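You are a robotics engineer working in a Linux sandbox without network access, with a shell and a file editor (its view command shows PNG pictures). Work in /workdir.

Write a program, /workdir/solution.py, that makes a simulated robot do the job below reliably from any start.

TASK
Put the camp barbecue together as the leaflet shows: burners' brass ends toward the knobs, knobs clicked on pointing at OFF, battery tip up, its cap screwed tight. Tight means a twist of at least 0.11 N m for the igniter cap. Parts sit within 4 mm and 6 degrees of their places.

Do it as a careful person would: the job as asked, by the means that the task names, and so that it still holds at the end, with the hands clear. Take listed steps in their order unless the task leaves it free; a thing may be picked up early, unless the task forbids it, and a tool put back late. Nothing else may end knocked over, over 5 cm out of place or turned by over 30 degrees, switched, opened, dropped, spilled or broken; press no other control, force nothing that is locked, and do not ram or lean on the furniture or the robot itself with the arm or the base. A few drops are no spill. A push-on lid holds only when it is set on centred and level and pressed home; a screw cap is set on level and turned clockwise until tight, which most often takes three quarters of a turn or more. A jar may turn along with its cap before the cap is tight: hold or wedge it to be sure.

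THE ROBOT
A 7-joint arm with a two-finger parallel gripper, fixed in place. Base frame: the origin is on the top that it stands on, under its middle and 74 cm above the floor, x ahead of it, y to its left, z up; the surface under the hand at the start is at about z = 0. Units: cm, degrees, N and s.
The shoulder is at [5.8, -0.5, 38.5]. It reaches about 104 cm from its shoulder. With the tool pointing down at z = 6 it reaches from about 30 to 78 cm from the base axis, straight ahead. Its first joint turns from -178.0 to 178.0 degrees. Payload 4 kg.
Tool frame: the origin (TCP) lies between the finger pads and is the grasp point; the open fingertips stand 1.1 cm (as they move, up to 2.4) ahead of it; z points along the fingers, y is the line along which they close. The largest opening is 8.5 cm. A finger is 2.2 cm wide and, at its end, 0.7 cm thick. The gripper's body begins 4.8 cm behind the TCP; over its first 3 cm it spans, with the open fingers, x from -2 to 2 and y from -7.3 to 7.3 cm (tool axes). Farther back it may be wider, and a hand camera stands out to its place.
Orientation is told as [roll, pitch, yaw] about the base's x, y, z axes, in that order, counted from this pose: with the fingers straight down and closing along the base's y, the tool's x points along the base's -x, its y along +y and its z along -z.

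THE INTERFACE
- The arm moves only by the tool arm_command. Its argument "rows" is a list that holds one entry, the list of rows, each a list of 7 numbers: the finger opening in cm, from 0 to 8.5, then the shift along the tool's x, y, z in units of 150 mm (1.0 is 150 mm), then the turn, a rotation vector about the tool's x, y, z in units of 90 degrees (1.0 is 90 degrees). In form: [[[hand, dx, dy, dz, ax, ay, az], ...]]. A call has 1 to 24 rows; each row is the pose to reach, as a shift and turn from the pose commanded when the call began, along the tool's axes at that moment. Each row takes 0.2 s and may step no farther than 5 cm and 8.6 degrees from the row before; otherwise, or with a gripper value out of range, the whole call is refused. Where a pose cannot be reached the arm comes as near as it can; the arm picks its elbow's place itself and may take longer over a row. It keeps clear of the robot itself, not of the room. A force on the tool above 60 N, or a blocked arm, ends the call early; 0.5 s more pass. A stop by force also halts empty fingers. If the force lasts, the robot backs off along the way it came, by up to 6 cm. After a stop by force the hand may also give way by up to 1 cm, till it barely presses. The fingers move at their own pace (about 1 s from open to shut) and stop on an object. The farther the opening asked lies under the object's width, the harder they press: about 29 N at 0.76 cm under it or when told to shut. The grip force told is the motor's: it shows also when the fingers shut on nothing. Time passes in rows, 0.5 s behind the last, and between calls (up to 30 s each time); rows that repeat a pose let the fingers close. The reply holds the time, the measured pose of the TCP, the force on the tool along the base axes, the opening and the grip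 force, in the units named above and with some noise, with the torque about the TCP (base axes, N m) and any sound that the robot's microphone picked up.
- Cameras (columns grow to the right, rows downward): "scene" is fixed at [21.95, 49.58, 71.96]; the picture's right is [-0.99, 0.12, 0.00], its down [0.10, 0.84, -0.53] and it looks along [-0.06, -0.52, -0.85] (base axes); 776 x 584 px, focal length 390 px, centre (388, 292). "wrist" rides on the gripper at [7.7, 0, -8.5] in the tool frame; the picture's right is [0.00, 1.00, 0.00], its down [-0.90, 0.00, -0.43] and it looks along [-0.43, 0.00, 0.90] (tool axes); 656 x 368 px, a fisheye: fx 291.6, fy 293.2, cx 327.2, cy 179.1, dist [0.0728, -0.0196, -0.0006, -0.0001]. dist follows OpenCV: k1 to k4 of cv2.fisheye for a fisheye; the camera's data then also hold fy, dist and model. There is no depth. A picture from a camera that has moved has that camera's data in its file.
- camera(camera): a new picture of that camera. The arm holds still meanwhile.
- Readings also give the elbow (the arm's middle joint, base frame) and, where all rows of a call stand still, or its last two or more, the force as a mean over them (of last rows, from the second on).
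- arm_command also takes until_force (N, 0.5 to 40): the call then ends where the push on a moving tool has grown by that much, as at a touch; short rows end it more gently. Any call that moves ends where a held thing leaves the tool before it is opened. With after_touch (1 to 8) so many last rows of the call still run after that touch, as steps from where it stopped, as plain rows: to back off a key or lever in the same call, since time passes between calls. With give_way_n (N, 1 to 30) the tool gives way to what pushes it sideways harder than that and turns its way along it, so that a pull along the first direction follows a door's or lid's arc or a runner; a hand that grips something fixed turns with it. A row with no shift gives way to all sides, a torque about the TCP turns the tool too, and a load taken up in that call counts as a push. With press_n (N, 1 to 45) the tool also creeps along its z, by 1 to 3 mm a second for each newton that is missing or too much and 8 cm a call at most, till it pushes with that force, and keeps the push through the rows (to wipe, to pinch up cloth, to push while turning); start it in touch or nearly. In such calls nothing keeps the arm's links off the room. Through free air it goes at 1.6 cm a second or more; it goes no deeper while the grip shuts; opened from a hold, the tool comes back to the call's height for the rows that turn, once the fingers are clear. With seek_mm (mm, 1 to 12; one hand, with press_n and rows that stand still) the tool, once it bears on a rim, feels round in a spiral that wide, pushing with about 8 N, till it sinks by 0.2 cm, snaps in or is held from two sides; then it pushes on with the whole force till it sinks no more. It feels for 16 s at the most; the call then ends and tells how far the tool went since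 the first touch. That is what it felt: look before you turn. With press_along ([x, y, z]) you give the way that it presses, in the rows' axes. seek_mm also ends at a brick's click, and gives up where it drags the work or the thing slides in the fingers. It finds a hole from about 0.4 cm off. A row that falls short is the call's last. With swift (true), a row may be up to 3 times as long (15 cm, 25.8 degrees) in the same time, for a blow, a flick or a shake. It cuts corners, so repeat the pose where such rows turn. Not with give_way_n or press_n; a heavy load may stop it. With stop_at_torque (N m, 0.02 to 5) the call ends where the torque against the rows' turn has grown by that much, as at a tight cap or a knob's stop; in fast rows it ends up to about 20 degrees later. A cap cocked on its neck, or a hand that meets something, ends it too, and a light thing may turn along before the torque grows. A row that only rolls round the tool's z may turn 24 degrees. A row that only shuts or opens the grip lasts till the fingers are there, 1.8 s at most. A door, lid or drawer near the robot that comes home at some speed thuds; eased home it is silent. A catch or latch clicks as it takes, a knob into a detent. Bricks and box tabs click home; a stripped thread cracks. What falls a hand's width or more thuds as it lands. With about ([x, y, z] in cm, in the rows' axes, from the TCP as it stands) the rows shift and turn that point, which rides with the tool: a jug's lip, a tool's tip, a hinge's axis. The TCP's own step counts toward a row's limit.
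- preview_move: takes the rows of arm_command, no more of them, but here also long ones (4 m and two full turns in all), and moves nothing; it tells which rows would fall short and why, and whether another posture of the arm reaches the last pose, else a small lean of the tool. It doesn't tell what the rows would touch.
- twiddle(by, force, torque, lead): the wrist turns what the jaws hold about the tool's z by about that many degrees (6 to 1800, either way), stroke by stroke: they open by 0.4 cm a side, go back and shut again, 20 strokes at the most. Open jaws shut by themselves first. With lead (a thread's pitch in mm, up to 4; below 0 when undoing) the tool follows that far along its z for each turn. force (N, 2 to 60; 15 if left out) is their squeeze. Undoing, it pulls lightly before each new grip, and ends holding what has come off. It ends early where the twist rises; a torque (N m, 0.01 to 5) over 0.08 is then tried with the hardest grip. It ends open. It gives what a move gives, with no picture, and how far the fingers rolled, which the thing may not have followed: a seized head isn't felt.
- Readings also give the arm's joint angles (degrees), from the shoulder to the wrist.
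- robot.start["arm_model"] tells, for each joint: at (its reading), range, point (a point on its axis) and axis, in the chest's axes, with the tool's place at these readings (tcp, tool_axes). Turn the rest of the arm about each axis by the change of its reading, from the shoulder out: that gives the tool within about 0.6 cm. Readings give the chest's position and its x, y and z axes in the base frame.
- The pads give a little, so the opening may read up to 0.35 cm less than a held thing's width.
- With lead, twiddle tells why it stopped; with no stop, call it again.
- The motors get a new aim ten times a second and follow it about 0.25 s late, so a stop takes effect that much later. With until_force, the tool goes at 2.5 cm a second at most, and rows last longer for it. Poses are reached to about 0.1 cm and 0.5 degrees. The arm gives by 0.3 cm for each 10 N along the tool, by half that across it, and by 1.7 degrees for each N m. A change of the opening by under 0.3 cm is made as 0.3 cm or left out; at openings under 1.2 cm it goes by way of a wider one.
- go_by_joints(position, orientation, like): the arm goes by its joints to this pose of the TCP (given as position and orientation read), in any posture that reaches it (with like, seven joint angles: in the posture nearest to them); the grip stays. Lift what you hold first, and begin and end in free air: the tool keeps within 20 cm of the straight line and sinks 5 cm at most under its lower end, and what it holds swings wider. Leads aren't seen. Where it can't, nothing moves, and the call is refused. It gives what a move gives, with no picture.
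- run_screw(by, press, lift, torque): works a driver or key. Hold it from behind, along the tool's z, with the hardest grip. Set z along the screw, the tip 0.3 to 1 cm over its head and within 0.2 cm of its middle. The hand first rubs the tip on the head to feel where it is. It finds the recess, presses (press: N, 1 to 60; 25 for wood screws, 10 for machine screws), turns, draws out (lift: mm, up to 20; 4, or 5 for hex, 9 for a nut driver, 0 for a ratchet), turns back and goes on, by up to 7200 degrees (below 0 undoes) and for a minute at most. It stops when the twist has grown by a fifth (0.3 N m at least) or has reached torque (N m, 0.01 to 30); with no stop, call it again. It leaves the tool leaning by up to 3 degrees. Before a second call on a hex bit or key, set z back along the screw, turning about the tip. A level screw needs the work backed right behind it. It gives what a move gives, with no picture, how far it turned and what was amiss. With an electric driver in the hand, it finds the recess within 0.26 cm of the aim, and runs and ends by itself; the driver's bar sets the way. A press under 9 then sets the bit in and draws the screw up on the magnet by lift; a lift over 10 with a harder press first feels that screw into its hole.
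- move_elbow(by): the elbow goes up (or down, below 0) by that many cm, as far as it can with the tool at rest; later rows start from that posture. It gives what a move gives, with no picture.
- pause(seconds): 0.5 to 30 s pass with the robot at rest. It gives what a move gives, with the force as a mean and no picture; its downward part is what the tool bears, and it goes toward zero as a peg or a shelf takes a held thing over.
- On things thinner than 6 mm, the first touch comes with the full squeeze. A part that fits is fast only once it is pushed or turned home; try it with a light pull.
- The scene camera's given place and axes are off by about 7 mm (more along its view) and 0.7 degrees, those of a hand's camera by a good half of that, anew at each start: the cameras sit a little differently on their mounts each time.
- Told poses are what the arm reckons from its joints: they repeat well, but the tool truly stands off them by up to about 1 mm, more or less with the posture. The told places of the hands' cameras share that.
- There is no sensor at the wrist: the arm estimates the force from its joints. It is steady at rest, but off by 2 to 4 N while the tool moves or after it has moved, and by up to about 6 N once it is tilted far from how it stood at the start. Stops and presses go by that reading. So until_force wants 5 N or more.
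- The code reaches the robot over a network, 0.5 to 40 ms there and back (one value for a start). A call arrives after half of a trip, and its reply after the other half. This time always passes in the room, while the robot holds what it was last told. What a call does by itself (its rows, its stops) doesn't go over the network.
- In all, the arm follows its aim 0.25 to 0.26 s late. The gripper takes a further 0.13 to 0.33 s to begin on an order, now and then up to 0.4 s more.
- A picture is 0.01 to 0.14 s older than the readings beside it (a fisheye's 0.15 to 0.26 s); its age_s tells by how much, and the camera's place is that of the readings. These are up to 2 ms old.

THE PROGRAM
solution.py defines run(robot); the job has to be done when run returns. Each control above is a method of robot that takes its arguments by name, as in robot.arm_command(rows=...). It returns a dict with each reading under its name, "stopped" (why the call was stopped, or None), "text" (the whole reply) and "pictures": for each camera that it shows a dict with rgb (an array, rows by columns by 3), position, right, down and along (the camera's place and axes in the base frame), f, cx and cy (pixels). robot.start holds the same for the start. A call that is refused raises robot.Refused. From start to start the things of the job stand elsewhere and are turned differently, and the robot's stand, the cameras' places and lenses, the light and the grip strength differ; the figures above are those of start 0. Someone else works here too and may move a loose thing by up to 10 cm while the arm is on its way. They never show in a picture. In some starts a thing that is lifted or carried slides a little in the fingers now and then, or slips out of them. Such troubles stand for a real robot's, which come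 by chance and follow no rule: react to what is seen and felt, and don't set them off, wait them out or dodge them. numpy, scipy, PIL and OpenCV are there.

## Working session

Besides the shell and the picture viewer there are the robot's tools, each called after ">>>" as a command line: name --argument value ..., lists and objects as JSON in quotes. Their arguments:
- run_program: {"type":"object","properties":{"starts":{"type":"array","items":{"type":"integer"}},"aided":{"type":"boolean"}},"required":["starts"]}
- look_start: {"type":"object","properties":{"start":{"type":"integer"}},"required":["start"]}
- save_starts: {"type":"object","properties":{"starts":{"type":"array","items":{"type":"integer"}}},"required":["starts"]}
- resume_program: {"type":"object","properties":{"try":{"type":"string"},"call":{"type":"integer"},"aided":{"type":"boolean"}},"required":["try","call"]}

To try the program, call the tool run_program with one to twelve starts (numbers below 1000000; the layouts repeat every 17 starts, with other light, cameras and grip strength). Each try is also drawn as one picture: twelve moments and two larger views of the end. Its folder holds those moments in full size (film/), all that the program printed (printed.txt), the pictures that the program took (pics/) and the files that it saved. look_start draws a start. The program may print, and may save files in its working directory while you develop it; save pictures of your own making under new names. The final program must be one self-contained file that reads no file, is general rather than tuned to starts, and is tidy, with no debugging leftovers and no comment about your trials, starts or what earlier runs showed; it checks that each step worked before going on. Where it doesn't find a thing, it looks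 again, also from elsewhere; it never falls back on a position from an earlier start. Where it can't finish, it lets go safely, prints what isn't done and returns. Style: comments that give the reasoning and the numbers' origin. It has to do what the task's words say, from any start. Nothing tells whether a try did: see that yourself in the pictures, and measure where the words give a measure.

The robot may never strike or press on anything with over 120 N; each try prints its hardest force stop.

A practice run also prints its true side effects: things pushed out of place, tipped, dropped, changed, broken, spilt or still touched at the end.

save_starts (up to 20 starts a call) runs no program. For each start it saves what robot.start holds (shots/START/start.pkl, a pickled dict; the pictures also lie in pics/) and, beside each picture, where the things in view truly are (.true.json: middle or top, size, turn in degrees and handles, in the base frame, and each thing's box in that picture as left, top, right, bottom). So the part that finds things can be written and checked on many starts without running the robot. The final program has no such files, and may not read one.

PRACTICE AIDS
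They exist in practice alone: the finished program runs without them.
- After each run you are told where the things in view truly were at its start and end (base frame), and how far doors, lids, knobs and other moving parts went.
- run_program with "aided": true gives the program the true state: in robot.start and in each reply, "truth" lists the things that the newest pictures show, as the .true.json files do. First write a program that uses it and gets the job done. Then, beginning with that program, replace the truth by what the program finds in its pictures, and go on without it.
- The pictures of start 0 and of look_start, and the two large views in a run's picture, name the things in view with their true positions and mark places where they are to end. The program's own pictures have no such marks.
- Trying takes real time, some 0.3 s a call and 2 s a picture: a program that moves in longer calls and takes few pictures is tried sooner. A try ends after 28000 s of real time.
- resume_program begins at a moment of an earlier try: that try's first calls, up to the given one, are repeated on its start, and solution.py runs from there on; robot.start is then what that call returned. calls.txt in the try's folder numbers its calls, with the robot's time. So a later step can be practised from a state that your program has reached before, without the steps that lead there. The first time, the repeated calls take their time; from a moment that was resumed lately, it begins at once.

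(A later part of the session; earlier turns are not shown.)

```bash
cd /workdir; wc -l src/*.py; cat mk.sh; ls runs | tail -20; cat src/a_geom.py
```

```text
   214 src/a_geom.py
    79 src/b_shapes.py
   362 src/c_view.py
   184 src/d_kinds.py
   147 src/e_arm.py
   664 src/f_job.py
   101 src/m0.py
    50 src/x_collect.py
    29 src/x_drop.py
    23 src/x_survey.py
    91 src/z_debug.py
  1944 total
cd /workdir; cat src/a_geom.py src/b_shapes.py src/c_view.py src/d_kinds.py src/e_arm.py src/f_job.py > final.py
if [ "$1" = final ]; then cp final.py solution.py; else cat final.py src/z_debug.py > solution.py; fi
python -c "import final" 
033_start129
033_start130
034_start131
034_start132
034_start133
034_start134
035_start135
035_start136
035_start137
035_start138
035_start139
035_start140
035_start141
035_start142
036_start143
036_start144
036_start145
036_start146
036_start147
036_start148
import collections
import contextlib
import dataclasses
import functools
import itertools

import cv2
import numpy as np
from scipy.ndimage import uniform_filter
from scipy.spatial import ConvexHull
from scipy.spatial.transform import Rotation

# ----------------------------------------------------------------------------------------------
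# Poses are 4 x 4 matrices; lengths are in cm and angles in degrees.
# ----------------------------------------------------------------------------------------------

inv = np.linalg.inv
SAME = np.eye(4)
DOWN = np.diag([-1.0, 1.0, -1.0, 1.0])  # the tool at roll, pitch and yaw 0


def shift(x=0.0, y=0.0, z=0.0):
    pose = np.eye(4)
    pose[:3, 3] = x, y, z
    return pose


def spin(x=0.0, y=0.0, z=0.0):
    """The turn by this rotation vector."""
    pose = np.eye(4)
    pose[:3, :3] = cv2.Rodrigues(np.radians(np.array([x, y, z], float)))[0]
    return pose


def nudge(six):
    return shift(*six[:3]) @ spin(*six[3:6])


def turn_of(pose):
    return Rotation.from_matrix(pose[:3, :3]).as_rotvec(degrees=True)


def apply(pose, points):
    return np.asarray(points, float) @ pose[:3, :3].T + pose[:3, 3]


def at_height(pose, z):
    return shift(z=z - pose[2, 3]) @ pose


def slid(pose, numbers):
    """The pose moved in its own level plane: by x, by y and by a yaw."""
    return pose @ shift(*numbers[:2]) @ spin(z=numbers[2])


def about(point, turn):
    return shift(*point) @ turn @ shift(*-np.asarray(point))


def heading(pose):
    """The yaw, read from the y axis: the closing line of the tool, the length of a part."""
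    return np.degrees(np.arctan2(-pose[0, 1], pose[1, 1]))


def tilt(pose):
    return np.degrees(np.arccos(np.clip(pose[2, 2], -1, 1)))


def apart(a, b):
    """The level distance between two poses."""
    return np.linalg.norm(a[:2, 3] - b[:2, 3])


def near(offset, length, angle):
    return np.linalg.norm(offset[:3, 3]) < length and np.linalg.norm(turn_of(offset)) < angle


def wrap(angle):
    return (angle + 180) % 360 - 180


def unit(vectors):
    return vectors / (np.linalg.norm(vectors, axis=-1, keepdims=True) + 1e-9)


def sin(angle):
    return np.sin(np.radians(angle))


def cos(angle):
    return np.cos(np.radians(angle))


# ----------------------------------------------------------------------------------------------
# Shapes. One model of each thing serves to find it, to measure it and to keep clear of it.
# ----------------------------------------------------------------------------------------------

COLOURS = ["wood", "red", "white", "dark", "brass", "blue", "grey", "slate"]


class Prism:
    """A convex outline drawn out along one axis. A round one shows no creases on its side."""

    def __init__(self, outline, axis, span, colour=None, rounded=False):
        outline = np.array(outline, float)
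        outline = outline[ConvexHull(outline).vertices]
        sides = np.roll(outline, -1, axis=0) - outline
        normals = np.insert(unit(sides[:, ::-1] * [1, -1]), axis, 0, axis=1)
        low, high = (np.insert(outline, axis, end, axis=1) for end in span)
        along = np.eye(3)[axis]
        self.colour, self.corners = colour, np.vstack([low, high])
        self.normals = np.vstack([normals, -along, along])
        self.offsets = (self.corners @ self.normals.T).max(axis=0)
        self.edges = []  # two ends, the normals of the two faces, whether it is rounded off
        for i, normal in enumerate(normals):
            j = (i + 1) % len(normals)
            self.edges += [(low[i], low[j], normal, -along, False),
                           (high[i], high[j], normal, along, False),
                           (low[j], high[j], normal, normals[j], rounded)]

    def distance(self, points):
        """Below zero inside; outside it is never more than the true distance."""
        return (points @ self.normals.T - self.offsets).max(axis=-1)

    def hides(self, eye, points, margin):
        """Whether the line of sight to each point passes within `margin` of the prism."""
        room = self.offsets + margin - self.normals @ eye
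        rate = (points - eye) @ self.normals.T
        share = room / np.where(np.abs(rate) < 1e-9, 1e-9, rate)
        enter = np.where(rate <= -1e-9, share, 0).max(axis=-1)
        leave = np.where(rate > -1e-9, share, 1).min(axis=-1)
        return enter < leave


def box(x, y, z, colour=None):
    return Prism(list(itertools.product(x, y)), 2, sorted(z), colour)


def rod(radius, z, colour=None, at=(0, 0), sides=24):
    angles = np.arange(sides) * 360 / sides
    return Prism(np.c_[cos(angles), sin(angles)] * radius + at, 2, z, colour, rounded=True)


def bar(half_profile, y, colour=None):
    """A prism along y; its profile, in x and z, is the same on both sides."""
    return Prism([(side * x, z) for x, z in half_profile for side in (1, -1)], 1, y, colour)


class Shape:
    """Prisms that make up a thing, with points about `spacing` apart along their edges."""

    def __init__(self, *prisms, spacing=0.5, shiny=False):
        self.prisms, self.shiny = prisms, shiny
        samples = []
        for prism in prisms:
            colour = COLOURS.index(prism.colour) if prism.colour else -1
            for a, b, left, right, rounded in prism.edges:
                count = int(np.ceil(np.linalg.norm(b - a) / spacing))
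                points = a + np.outer((np.arange(count) + 0.5) / count, b - a)
                for other in prisms:  # where prisms of one colour join, there is no edge
                    if other is not prism and other.colour == prism.colour:
                        for way in (2 * left - right, 2 * right - left):
                            points = points[other.distance(points + 0.01 * way) > 0]
                facts = [*unit(b - a), *left, *right, rounded, colour]
                samples.append(np.c_[points, np.tile(facts, (len(points), 1))])
        samples = np.vstack(samples)
        self.points, self.tangents, self.left, self.right = np.split(samples[:, :12], 4, axis=1)
        self.rounded, self.colours = samples[:, 12] > 0, samples[:, 13].astype(int)
        self.corners = np.vstack([prism.corners for prism in prisms])
        self.bounds = self.corners.min(axis=0), self.corners.max(axis=0)
        self.middle = np.mean(self.bounds, axis=0)
        self.radius = np.linalg.norm(self.points[:, :2], axis=1).max()
        self.long = self.radius > 5

    def lowest(self, pose):
        return apply(pose, self.corners)[:, 2].min()

    def grounded(self, pose):
        """The pose, raised or lowered until the shape just touches the plane z = 0."""
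        return shift(z=-self.lowest(pose)) @ pose

    def distance(self, points):
        return np.min([prism.distance(points) for prism in self.prisms], axis=0)

    def spans(self, points):
        """Whether any of the points lies within the shape's bounding box."""
        return np.all((points > self.bounds[0]) & (points < self.bounds[1]), axis=1).any()

    def hides(self, eye, points, margin):
        return np.any([prism.hides(eye, points, margin) for prism in self.prisms], axis=0)

    def edges_seen_from(self, eye):
        """The numbers of the edge points that show from there; and which points lie on creases."""
        left = np.sum((eye - self.points) * self.left, axis=1) > 0
        right = np.sum((eye - self.points) * self.right, axis=1) > 0
        facing = np.flatnonzero(np.where(self.rounded, left ^ right, left | right) & (self.colours >= 0))
        return facing[~self.hides(eye, self.points[facing], -0.02)], left & right


Thing = collections.namedtuple("Thing", "shape pose")


def gap(a, b):
    """The distance between two things, counted up to 3 cm."""
    least = 3.0
    for one, other in ((a, b), (b, a)):
        points = apply(inv(other.pose) @ one.pose, one.shape.points)
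        low, high = other.shape.bounds
        points = points[np.all((points > low - least) & (points < high + least), axis=1)]
        if len(points):
            least = min(least, other.shape.distance(points).min())
    return least
```

```bash
cd /workdir; cat src/b_shapes.py
```

```text
# The things' sizes were measured in close pictures and by the opening of the fingers. A part's
# origin is the middle of its foot. The long ones run along y; a knob points along +y.
TUBE_PROFILE = [(0.6, 0), (1.1, 0.4), (1.1, 1.2), (0.6, 1.6)]
TUBE = Shape(bar(TUBE_PROFILE, (-5.22, 7.3), "white"), bar(TUBE_PROFILE, (-7.3, -5.22), "brass"), shiny=True)
GUARD = Shape(*(Prism([(s * x, z) for x, z in sheet], 1, (-8.1, 8.1), "slate") for s in (1, -1)
                for sheet in ([(2.2, 0), (2.2, 0.9), (2.05, 0.9), (2.05, 0)],
                              [(2.2, 0.9), (0, 2.1), (0, 1.93), (2.2, 0.73)])))
GRIDDLE = Shape(box((-4.37, 4.37), (-8.77, 8.77), (0, 0.4), "dark"),
                *(box((s * 4.08, s * 4.37), (-8.77, 8.77), (0, 2.13), "dark") for s in (1, -1)),
                *(box((-4.37, 4.37), (s * 8.5, s * 8.77), (0, 1.15), "dark") for s in (1, -1)))
BARS = 2.07  # from one bar of a grate to the next
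GRATE = Shape(*(box((x - 0.24, x + 0.24), (-8.79, 8.79), (0.05, 1.03), "dark")
                for x in BARS * np.arange(-2, 3)),
              *(box((-4.38, 4.38), (s * 8.22, s * 8.79), (0.05, 1.03), "dark") for s in (1, -1)))
# The battery's bare upper third mirrors the table, so it is given no colour.
BATTERY = Shape(rod(0.69, (0, 3.3), "blue"), rod(0.69, (3.3, 4.76)), rod(0.69, (4.76, 4.78), "grey"))
CAP = Shape(rod(1.5, (0, 2.6), "dark"), rod(0.83, (2.6, 2.92), "red"))
THREAD = 0.6  # how far the cap sinks as it is screwed on
KNOB = Shape(rod(1.69, (0, 1.13), "dark"), bar([(0.6, 1.13), (0.54, 2.67)], (-1.62, 1.62), "dark"),
             box((-0.23, 0.23), (0.28, 1.56), (2.67, 2.69), "white"), spacing=0.25)

# The barbecue's origin is on the table under the middle of its firebox; the knobs' deck lies at -y.
BAYS = (-9, 0, 9)
STEMS = [(x, -13.05) for x in (-10.5, -4.0, 2.5)]
WELL = (10.3, -13.05)
BARBECUE = Shape(
    box((-14.15, 14.15), (-16.75, -9.6), (0, 9.65)), box((-14, 14), (-9.5, 9.5), (0, 2.2)),  # deck, floor
    *(box((-14.15, 14.15), (s * 9.0, s * 9.6), (0, 10.4)) for s in (1, -1)),  # walls
    *(box((s * 13.6, s * 14.15), (-9.6, 9.6), (0, 10.4)) for s in (1, -1)),
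    *(box((-14, 14), (s * y, s * 9.5), (0, z)) for y, z in ((7.5, 6.6), (8.3, 9.2)) for s in (1, -1)),  # ledges
    *(box((x - 1.6, x + 1.6), (s * 4.45, s * 4.95), (0, 6)) for x in BAYS for s in (1, -1)),  # burners' cradles
    *(rod(0.28, (9.65, 10.9), at=at, sides=4) for at in STEMS),
    rod(1.05, (9.65, 10.3), at=WELL, sides=8),
    box((14, 16.3), (-13.8, -12.3), (4, 6.5)),  # gas inlet
    *(box((s * 14, s * 16.85), (-4.9, 4.9), (8, 9)) for s in (1, -1)), spacing=1)  # handles
# Its pose is measured by what stays in sight to the end: the deck, the rounded rim and the sockets.
RIM = [(s * (0.09 + 0.2 * sin(a)), 10.23 + 0.2 * cos(a)) for s in (1, -1) for a in (10, 35, 60, 90)]
TOP = Shape(
    box((-14.15, 14.15), (-16.73, -9.5), (9.64, 9.65), "red"),
    *(Prism(np.add(RIM, (s * 9.29, 0)), 0, (-13.6, 13.6), "red", rounded=True) for s in (1, -1)),
    *(Prism(np.add(RIM, (s * 13.87, 0)), 1, (-9.6, 9.6), "red", rounded=True) for s in (1, -1)),
    *(rod(0.9, (9.65, 9.8), "white", at) for at in STEMS),
    rod(1.05, (9.65, 10.3), "dark", WELL))

LEAFLET = Shape(Prism([(-9.65, 0), (3.3, 26.5), (3.4, 26.5), (-9.55, 0)], 0, (-21, 21), "white"),
                Prism([(-9.5, 0), (3.4, 26.4), (9.65, 0)], 0, (-20.9, 20.9)), spacing=1.5)
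TABLE = Shape(box((-150, 150), (-150, 150), (-20, 0)), spacing=100)
# The robot stands at the table's back edge. No picture covers what is behind that, so it counts as solid.
BACKGROUND = Shape(box((-150, 150), (17, 60), (0, 100)), spacing=100)
# The robot's own stand, in the base frame: foot, plate, first link and camera pole.
STAND = Shape(rod(11.5, (0, 6.5), sides=16), box((-10, 11.5), (-14, 21), (6.5, 10)),
              rod(5, (10, 45), at=(6, 0), sides=8), rod(4.5, (10, 70), at=(-6, 16), sides=8), spacing=1.5)
# Behind the hand, in the tool frame: the camera with its bracket, and the wrist.
WRIST = Shape(box((0, 10), (-2.5, 2.5), (-12, -7.5)), box((0, 9), (-4.5, 4.5), (-16.5, -12)),
              box((-5.5, -3), (-2.3, 2.3), (-11.5, -7.5)), rod(4.8, (-36, -14), sides=8), spacing=1.5)
WIDEST = 8.5


def fingertip(width):
    """How far the tips stand ahead of the TCP. On their 5.75 cm links they swing from 1.1 to 2.4."""
    return 1.1 - 4.4 + np.sqrt(5.75 ** 2 - (width / 2 - 0.57) ** 2)


@functools.cache
def hand(width):
    """The gripper at an opening, in the tool frame; its linkage is as the hand camera shows it."""
    inner, tip = width / 2, fingertip(width)
    swing = np.degrees(np.arccos((inner - 0.57) / 5.75)) - 56.7
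    y, z = 3.06 + 3.17 * cos(swing), -8.35 + 3.17 * sin(swing)
    finger = [(inner, tip), (inner + 0.7, tip), (inner + 1.15, tip - 1.2),
              (inner + 1.15, tip - 4), (inner, tip - 4)]
    links = [(inner + 0.1, tip - 3.9), (inner + 1.2, tip - 3.9), (inner + 3.2, tip - 4.7),
             (y + 0.7, z), (y + 0.3, z - 0.8), (0.7, -8.5)]
    knuckle = [(inner + 0.1, tip - 3.9), (inner + 1.3, tip - 3.9), (2, -8.5), (0.7, -8.5)]
    return Shape(*(Prism([(s * a, b) for a, b in outline], 0, (-half, half))
                   for s in (1, -1) for outline, half in ((finger, 1.1), (links, 1.3), (knuckle, 2.0))),
                 box((-2.0, 2.0), (-3.8, 3.8), (-8.7, -6.3)), rod(3.8, (-14, -8.7), sides=12), spacing=1)
```

```bash
cd /workdir; cat src/c_view.py
```

```text
# ----------------------------------------------------------------------------------------------
# Seeing.
# ----------------------------------------------------------------------------------------------

MOUNT = shift(7.7, 0, -8.5) @ spin(y=-25.5) @ spin(z=90)  # the hand camera as told, in the tool frame


def ramp(value, low, high):
    return np.clip((value - low) / (high - low), 0, 1)


def sample(image, pixels):
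    pixels = pixels.astype(np.float32)
    return cv2.remap(image, pixels[..., 0], pixels[..., 1], cv2.INTER_LINEAR)


def lookup(image, pixels, *layers):
    """The image's values at pixels that are given as complex numbers."""
    rows, columns = (np.clip(along + 0.5, 0, size - 1).astype(int)
                     for along, size in zip((pixels.imag, pixels.real), image.shape[-2:]))
    return image[(*layers, rows, columns)]


class View:
    """A picture, the camera's pose, and how much each pixel looks like each of the COLOURS."""

    def __init__(self, picture, pose, blinds=()):
        self.picture, self.pose = picture, pose
        self.blinds = list(blinds)  # things in front of all that is looked for
        self.screens = []  # things that may be in front of it or behind it
        self.rgb = cv2.GaussianBlur(picture["rgb"].astype(np.float32), (0, 0), 0.6)
        shade = np.log(self.rgb + 8)
        # Colours are judged against the table top, which takes out the light and the colour cast.
        red, green, blue = np.moveaxis(shade, -1, 0)
        table = (np.abs(red - green - 0.28) < 0.17) & (np.abs(green - blue - 0.55) < 0.35) & (green > 4.2)
        table = np.median(shade[table], axis=0) if table.mean() > 0.01 else (5.3, 5.1, 4.75)
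        red, green, blue = np.moveaxis(shade - np.float32(table), -1, 0)
        redder, yellower = red - green, green - blue
        is_red, is_brass = ramp(redder, 0.15, 0.4), ramp(yellower - redder, 0.12, 0.3)
        # Where red is clipped, it is taken to fade with the yellow, as it does on shiny wood.
        redder = np.where(self.rgb[..., 0] > 245, np.maximum(redder, np.minimum(0.6 * yellower, 0)), redder)
        # Steel and black plastic are 0.5 less saturated than the wood; thin bars make up by darkness.
        is_grey = ramp(0.4 * np.maximum(-green - 0.2, 0) - redder - yellower, 0.22, 0.42) * (1 - is_red)
        # The flame guards are 0.1 bluer than the firebox, and the battery is bluer again by as much.
        is_slate = is_grey * (0.3 + 0.7 * ramp(-cv2.blur(yellower, (3, 3)), 0.27, 0.36))
        self.colours = np.float32([(1 - is_grey) * (1 - is_red) * (1 - is_brass), is_red,
                                   is_grey * ramp(green, -0.45, -0.1), is_grey * ramp(-green, 0.1, 0.4),
                                   is_brass, ramp(-yellower, 0.38, 0.54), is_grey, is_slate])

    def project(self, points):
        picture = self.picture
        x, y, z = np.moveaxis(apply(inv(self.pose), points), -1, 0)
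        if picture.get("model") == "fisheye":
            radius = np.hypot(x, y) + 1e-9
            angle = np.arctan2(radius, z)
            scale = angle * np.polyval([*picture["dist"][::-1], 1], np.minimum(angle, 1.3) ** 2) / radius
        else:
            scale = 1 / np.maximum(z, 1e-3)
        return np.stack([x * scale * picture["f"] + picture["cx"],
                         y * scale * picture.get("fy", picture["f"]) + picture["cy"]], axis=-1)

    def framed(self, pixels):
        """Whether pixels lie in the picture and clear of a fisheye's black corners."""
        size = np.array(self.rgb.shape[1::-1])
        inside = np.all((pixels > 3) & (pixels < size - 4), axis=-1)
        return inside & (np.linalg.norm(pixels - size / 2, axis=-1) < size[0] / 2 - 8)

    def shows(self, points):
        seen = self.framed(self.project(points))
        for shape, pose in self.blinds + self.screens:
            seen &= ~shape.hides(apply(inv(pose), self.pose[:3, 3]), apply(inv(pose), points), 0.2)
        return seen

    def unblinded(self):
        """A mask of what the blinds leave of the picture: coarser than `shows`, but quicker."""
        mask = np.float32(self.framed(np.moveaxis(np.indices(self.rgb.shape[:2])[::-1], 0, -1)))
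        for shape, pose in self.blinds:
            for prism in shape.prisms:
                points = np.vstack([np.linspace(*edge[:2], 4) for edge in prism.edges])
                cv2.fillConvexPoly(mask, cv2.convexHull(np.int32(self.project(apply(pose, points)))), 0)
        return cv2.erode(mask, np.ones((5, 5), np.uint8))

    def match(self, shape, pose, reach):
        """Looks across the shape's edges, `reach` pixels each way, for the edges in the picture.

        Gives the points' numbers, their outward normals in the picture, the matches and their worth."""
        seen, creases = shape.edges_seen_from(apply(inv(pose), self.pose[:3, 3]))
        seen = seen[self.shows(apply(pose, shape.points[seen]))]
        points = shape.points[seen]
        if not len(seen):
            return seen, np.zeros((0, 2)), np.zeros((0, 2)), np.zeros(0)
        pixels, along, outward = (self.project(apply(pose, points + 0.02 * way)) for way in (
            0, shape.tangents[seen], shape.left[seen] + shape.right[seen]))
        normals = unit((along - pixels)[:, ::-1] * [1, -1])
        normals *= np.where(np.sum(normals * (outward - pixels), axis=1) < 0, -1, 1)[:, None]
        steps = np.arange(-reach - 2, reach + 2.1, 0.5)
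        across = pixels[:, None] + steps[:, None] * normals[:, None]
        rgb = sample(self.rgb, across)
        slope = np.linalg.norm(rgb[:, 2:] - rgb[:, :-2], axis=-1)[:, 2:-2]
        own = np.array([sample(colour, across) for colour in self.colours])[
            shape.colours[seen], np.arange(len(seen))]
        # An outline counts most where the shape's own colour ends; a crease has it on both sides.
        inside, outside = own[:, :-8], own[:, 8:]
        fitting = np.where(creases[seen, None], 0.3 * inside * outside,
                           0.15 + 0.85 * ramp(inside - outside, 0, 1))
        if shape.shiny and reach <= 3:  # any facet may mirror its surroundings; all its edges are crisp
            fitting = 0.15 + 0.85 * np.maximum(inside, outside)
        before, here, after = slope[:, :-2], slope[:, 1:-1], slope[:, 2:]
        worth = (here >= before) * (here > after) * fitting * self.framed(across[:, 4:-4])
        worth *= ramp(here / (rgb[:, 4:-4].mean(axis=-1) + 20), 0.03, 0.15)
        best = np.arange(len(seen)), np.argmax(worth * np.exp(-(steps[4:-4] / reach) ** 2), axis=1)
        peak = (after - before)[best] / (4 * here - 2 * before - 2 * after + 1e-6)[best]
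        offset = steps[4:-4][best[1]] + 0.5 * np.clip(peak, -0.5, 0.5)
        return seen, normals, pixels + offset[:, None] * normals, worth[best]


def fit(shape, views, place, spread, reaches=(8, 5, 3, 2)):
    """The numbers that make `place(numbers, view)` put the shape's edges on those in the views.

    `spread` tells how far from zero each number is likely to be. Also gives the share of the
    edges that was met."""
    numbers = np.zeros(len(spread))
    for reach in reaches:
        matches = [view.match(shape, place(numbers, view), reach) for view in views]
        worth = np.concatenate([match[3] for match in matches])

        def misses(trial):
            return np.concatenate([
                np.sum((view.project(apply(place(trial, view), shape.points[seen])) - found) * normals, 1)
                for view, (seen, normals, found, _) in zip(views, matches)])

        miss = misses(numbers)
        slopes = np.transpose([misses(numbers + 0.01 * way) - miss for way in np.eye(len(spread))]) / 0.01
        step, stiffness = np.zeros(len(spread)), 1 / np.square(spread)
        for scale in np.geomspace(reach, reach / 4, 6):
            weighted = slopes.T * 0.2 * worth / (1 + ((miss + slopes @ step) / scale) ** 2) ** 2
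            step = -np.linalg.solve(weighted @ slopes + np.diag(stiffness),
                                    weighted @ miss + stiffness * numbers)
        numbers = numbers + step
    return numbers, np.sum(worth * (np.abs(misses(numbers)) < 1.2)) / max(len(worth), 20)


def confirms(view, shape, pose):
    """The lesser of the shares of lengthwise and of crosswise edges that a view meets.

    A thing that has slid along some of its edges still meets those. Where next to none show,
    the share is taken as middling."""
    seen, _, _, worth = view.match(shape, pose, 2)
    lengthwise = np.abs(shape.tangents[seen, 1]) > 0.7
    return min((worth[edges].sum() + 1) / (edges.sum() + 3) for edges in (lengthwise, ~lengthwise))


def patch(colour, z, xs, ys):
    return colour, z, np.array(list(itertools.product(xs, ys)), float)


def ring(colour, z, radius):
    return colour, z, radius * np.c_[cos(np.arange(12) * 30), sin(np.arange(12) * 30)]


class Chart:
    """What several views show on level planes over a rectangle, which is centred on `frame`."""

    def __init__(self, views, frame, half_size, cell):
        self.views, self.frame, self.cell, self.layers = views, frame, cell, {}
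        self.grid = np.stack(np.meshgrid(*(np.arange(-half, half, cell) for half in half_size), [0.0]),
                             axis=-1)[:, :, 0]

    def layer(self, z):
        if z not in self.layers:
            points = apply(self.frame @ shift(z=z), self.grid)
            # What no view shows looks a little like anything.
            weights, sums = 0.02, np.full((len(COLOURS), *points.shape[:2]), 0.02 * 0.2, np.float32)
            for view in self.views:
                pixels = view.project(points)
                nearness = (60 / np.linalg.norm(points - view.pose[:3, 3], axis=-1)) ** 4
                weight = np.float32(nearness) * sample(view.unblinded, pixels)
                sums = sums + weight * np.array([sample(colour, pixels) for colour in view.colours])
                weights = weights + weight
            self.layers[z] = dict(zip(COLOURS, sums / weights))
        return self.layers[z]

    def bareness(self):
        wood = cv2.blur(np.float32(self.layer(0)["wood"]), (5, 5)) > 0.6  # the blur takes out knots and seams
        return cv2.distanceTransform(np.uint8(wood), cv2.DIST_L2, 5) * self.cell

    def bare(self, points):
        """How far the bare table top stretches round each of the points."""
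        return lookup(self.bareness, (apply(inv(self.frame), points) - self.grid[0, 0]) @ [1, 1j, 0] / self.cell)

    def search(self, probes, yaws, spacing, least):
        """Poses, best first and `spacing` apart, at which all probes meet their colours."""
        rows, columns = self.grid.shape[:2]
        scores = np.ones((len(yaws), rows, columns), np.float32)
        for colour, z, points in probes:
            rim = int(np.linalg.norm(points, axis=1).max() / self.cell) + 2
            layer = np.pad(self.layer(z)[colour], rim, constant_values=0.2)
            for score, yaw in zip(scores, yaws):
                cells = np.rint(points @ spin(z=yaw)[:2, :2].T / self.cell).astype(int) + rim
                score *= 0.1 + 0.9 * sum(layer[y:y + rows, x:x + columns] for x, y in cells) / len(cells)
        best, found = scores.max(axis=0) ** (1 / len(probes)), []
        while best.max() > least and len(found) < 8:
            y, x = np.unravel_index(best.argmax(), best.shape)
            yaw = yaws[scores[:, y, x].argmax()]
            found.append((self.frame @ shift(*self.grid[y, x]) @ spin(z=yaw), best[y, x]))
            best[np.linalg.norm(self.grid - self.grid[y, x], axis=-1) < spacing] = 0
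        return found


# ----------------------------------------------------------------------------------------------
# Hunting for a part that has fallen, and so may lie anywhere and any way up.
# ----------------------------------------------------------------------------------------------

CHANCE = np.random.default_rng(0)
WAYS = unit(CHANCE.normal(size=(400, 3)))  # directions about 10 degrees apart
RANGE = 10  # how far from a spot a hunt goes: as far as most parts bounce


@functools.lru_cache(4)
def blurred(view, blur):
    """A view's edges and colours, spread over `blur` pixels.

    An edge is a complex number with twice the angle of its normal, so that speckle cancels out."""
    slope = (cv2.Sobel(view.rgb, -1, 1, 0) + 1j * cv2.Sobel(view.rgb, -1, 0, 1)) / 8
    edges = np.sum(slope ** 2, axis=-1) / (view.rgb.mean(axis=-1) + 20) ** 2
    edges *= view.unblinded * ramp(np.abs(edges) ** 0.5, 0.025, 0.1) / (np.abs(edges) + 1e-9)
    edges = cv2.GaussianBlur(np.dstack([edges.real, edges.imag]), (0, 0), blur) @ [1, 1j]
    edges *= 0.8 * np.hypot(blur, 1)  # this brings a lone edge back to 1
    return (edges / np.maximum(np.abs(edges), 1),
            np.array([cv2.GaussianBlur(colour, (0, 0), blur / 2) for colour in view.colours]))


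@functools.cache
def outlines(shape):
    """For each of the WAYS, 48 edge points that show from there: place, direction, colour, crease."""
    table = []
    for way in WAYS:
        seen, creases = shape.edges_seen_from(shape.middle + 25 * way)
        # Creases are faint, and the few crosswise edges have to fix a long part lengthwise.
        crosswise = shape.long & (np.abs(shape.tangents[seen, 1]) < 0.7)
        weights = np.cumsum(np.where(creases[seen], 0.4, 1) * (1 + crosswise))
        seen = seen[np.searchsorted(weights / weights[-1], (np.arange(48) + 0.5) / 48)]
        sense = np.sign(np.cross(shape.tangents[seen], shape.left[seen] + shape.right[seen]) @ way + 1e-9)
        table.append(np.c_[shape.points[seen] - shape.middle, shape.tangents[seen] * sense[:, None],
                           shape.colours[seen], creases[seen]])
    return np.array(table)


def likeness(shape, views, turns, middles, blur):
    """For many poses at once: how well the shape's edges and colours lie on those in the views."""
    total = 0
    for view in views:
        eyes = np.einsum("nji,nj->ni", turns, view.pose[:3, 3] - middles)
        outline = outlines(shape)[np.argmax(eyes @ WAYS.T, axis=1)]
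        points, tangents = (outline[..., i:i + 3] @ turns.transpose(0, 2, 1) for i in (0, 3))
        pixels, ahead = (view.project(middles[:, None] + points + far * tangents) @ [1, 1j] for far in (0, 0.05))
        inward = 1j * (ahead - pixels) / (np.abs(ahead - pixels) + 1e-9)
        edges, colours = blurred(view, blur)
        edge = np.clip((lookup(edges, pixels) * inward.conj() ** 2).real, 0, 1)
        inside, outside = (lookup(colours, pixels + side * inward, outline[..., 6].astype(int))
                           for side in (blur, -blur))
        score = (0.2 + edge) * (0.05 + inside) * np.where(outline[..., 7], 0.7 * outside, 1 - 0.75 * outside)
        total = total + np.where(lookup(view.unblinded, pixels), score, 0.1).mean(axis=1)
    return total / len(views)


class Volume:
    """How much each half centimetre of the space round a spot looks like a shape from all sides."""

    def __init__(self, shape, views, spot, things):
        level = np.arange(-RANGE - shape.radius, RANGE + shape.radius, 0.5)
        self.grid = np.stack(np.meshgrid(level + spot[0], level + spot[1], np.arange(-0.5, 17, 0.5),
                                         indexing="ij"), axis=-1)
        self.bones = 0.9 * (shape.points[np.linspace(0, len(shape.points) - 1, 24, dtype=int)] - shape.middle)
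        sums, counts = 0.1, 0.3  # what no view shows looks a little like anything
        for view in views:
            own = view.colours[np.unique(shape.colours[shape.colours >= 0])].max(axis=0)
            pixels = view.project(self.grid) @ [1, 1j]
            seen = lookup(view.unblinded, pixels)
            sums, counts = sums + seen * lookup(cv2.dilate(own, np.ones((5, 5))), pixels), counts + seen
        self.looks = (sums / counts) ** 2
        # A dark part stands out from what is round it; the dark firebox does not.
        self.looks *= 1 - 0.85 * uniform_filter(self.looks, (13, 13, 1), mode="nearest")
        self.looks[:, :, 0] = -1  # the table; where a known thing is, no other can be
        for other, pose in things:
            points = apply(inv(pose), self.grid)
            near = np.all((points > other.bounds[0] - 0.3) & (points < other.bounds[1] + 0.3), axis=-1)
            near[near] = other.distance(points[near]) < (-0.2 if other is BARBECUE else 0.25)
            self.looks[near] = -1
        self.odds = np.maximum(self.looks, 1e-4) ** 3 * (np.abs(self.grid - spot)[..., :2].max(-1) < RANGE)

    def draw(self, count):
        """Random places, more of them where it looks right."""
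        cells = CHANCE.choice(self.odds.size, count, p=self.odds.ravel() / self.odds.sum())
        return self.grid.reshape(-1, 3)[cells] + CHANCE.uniform(-0.25, 0.25, (count, 3))

    def filling(self, turns, middles):
        """The looks at 24 points of the shape, for many poses at once."""
        cells = np.rint((self.bones @ turns.transpose(0, 2, 1) + middles[:, None] - self.grid[0, 0, 0]) / 0.5)
        return self.looks[tuple(np.clip(cells.astype(int), 0, np.subtract(self.looks.shape, 1)).T)].T


def holes(views, pose):
    """The ripple on a burner's upper face, where two rows of holes come every 0.7 cm."""
    ys, ripple = np.arange(-4.5, 5, 0.1), 0
    points = apply(pose, np.stack(np.meshgrid([-0.3, 0.3], ys, [1.6]), axis=-1)[:, :, 0])
    for view in views:
        if unit(view.pose[:3, 3] - pose[:3, 3]) @ pose[:3, 2] > 0.2:
            shade = np.log(sample(view.rgb, view.project(points)).mean(axis=-1) + 8)
            shade = np.clip(shade - cv2.blur(shade, (1, 7)), -0.2, 0.2)
            ripple += np.abs(np.exp(2j * np.pi * ys / 0.7) @ shade).mean() / len(ys) - 0.012
    return ripple  # below zero for plain steel (0.002 a view), above it for holes (0.06)


def hunt(shape, views, spot, things):
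    """How sure it is, and the pose, of the best find of a shape round a spot.

    Many random poses are sifted by colour; the best then climb to ever less blurred edges."""
    volume = Volume(shape, views, spot, things)

    def rated(rate, turns, middles):
        return np.concatenate([rate(turns[i:i + 4000], middles[i:i + 4000]) for i in range(0, len(turns), 4000)])

    def score(turns, middles, blur):
        clashes = np.mean(volume.filling(turns, middles) < 0, axis=1)
        return likeness(shape, views, turns, middles, blur) * np.maximum(1 - 1.5 * clashes, 0)

    turns = Rotation.random(500000 if shape.long else 50000, random_state=CHANCE).as_matrix()
    if shape in (GRIDDLE, GRATE):  # these fall flat, and look much the same from below
        turns = turns[turns[:, 2, 2] > cos(55)]
    middles = volume.draw(len(turns))
    scores = rated(lambda *poses: volume.filling(*poses).mean(axis=1), turns, middles)
    half = (shape.bounds[1] - shape.bounds[0]) / 2
    # Steps that move the edges by about the blur, at 12 pixels to the centimetre.
    strides = np.r_[1 / np.hypot(np.roll(half, 1), np.roll(half, 2)), np.maximum(half / 4, 1)] / 12
    for keep, blur, rounds in ((30000, 6, 0), (1500, 6, 20), (500, 4, 30), (150, 2.5, 50), (50, 1.5, 80)):
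        turns, middles = (values[np.argsort(-scores)[:keep]] for values in (turns, middles))
        scores = rated(functools.partial(score, blur=blur), turns, middles)
        for _ in range(rounds):
            steps = CHANCE.normal(size=(keep, 6)) * CHANCE.integers(0, 2, (keep, 6))
            steps *= blur * strides * CHANCE.lognormal(0, 0.7, (keep, 1))
            trials = (turns @ Rotation.from_rotvec(steps[:, :3]).as_matrix(),
                      middles + np.einsum("nij,nj->ni", turns, steps[:, 3:]))
            trials += (score(*trials, blur),)
            better = trials[2] > scores
            turns[better], middles[better], scores[better] = (trial[better] for trial in trials)
    best, finds = shift(*middles[scores.argmax()]), []
    best[:3, :3] = turns[scores.argmax()]
    for roll in range(0, 180, 15) if shape is TUBE else [0]:  # only sharp edges tell a tube's roll
        def place(numbers, _=None):
            return best @ spin(y=roll) @ nudge(numbers) @ shift(*-shape.middle)

        numbers, share = fit(shape, views, place, [1, 1, 1, 10, 10, 10], (3, 3, 2, 2))
        finds.append((share, place(numbers)))
    share, pose = max(finds, key=lambda find: find[0])
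    if shape is TUBE:
        pose = max(pose, pose @ about(shape.middle, spin(y=180)), key=functools.partial(holes, views))
    return np.sqrt(share * score(pose[None, :3, :3], apply(pose, [shape.middle]), 1.5)[0]), pose
```

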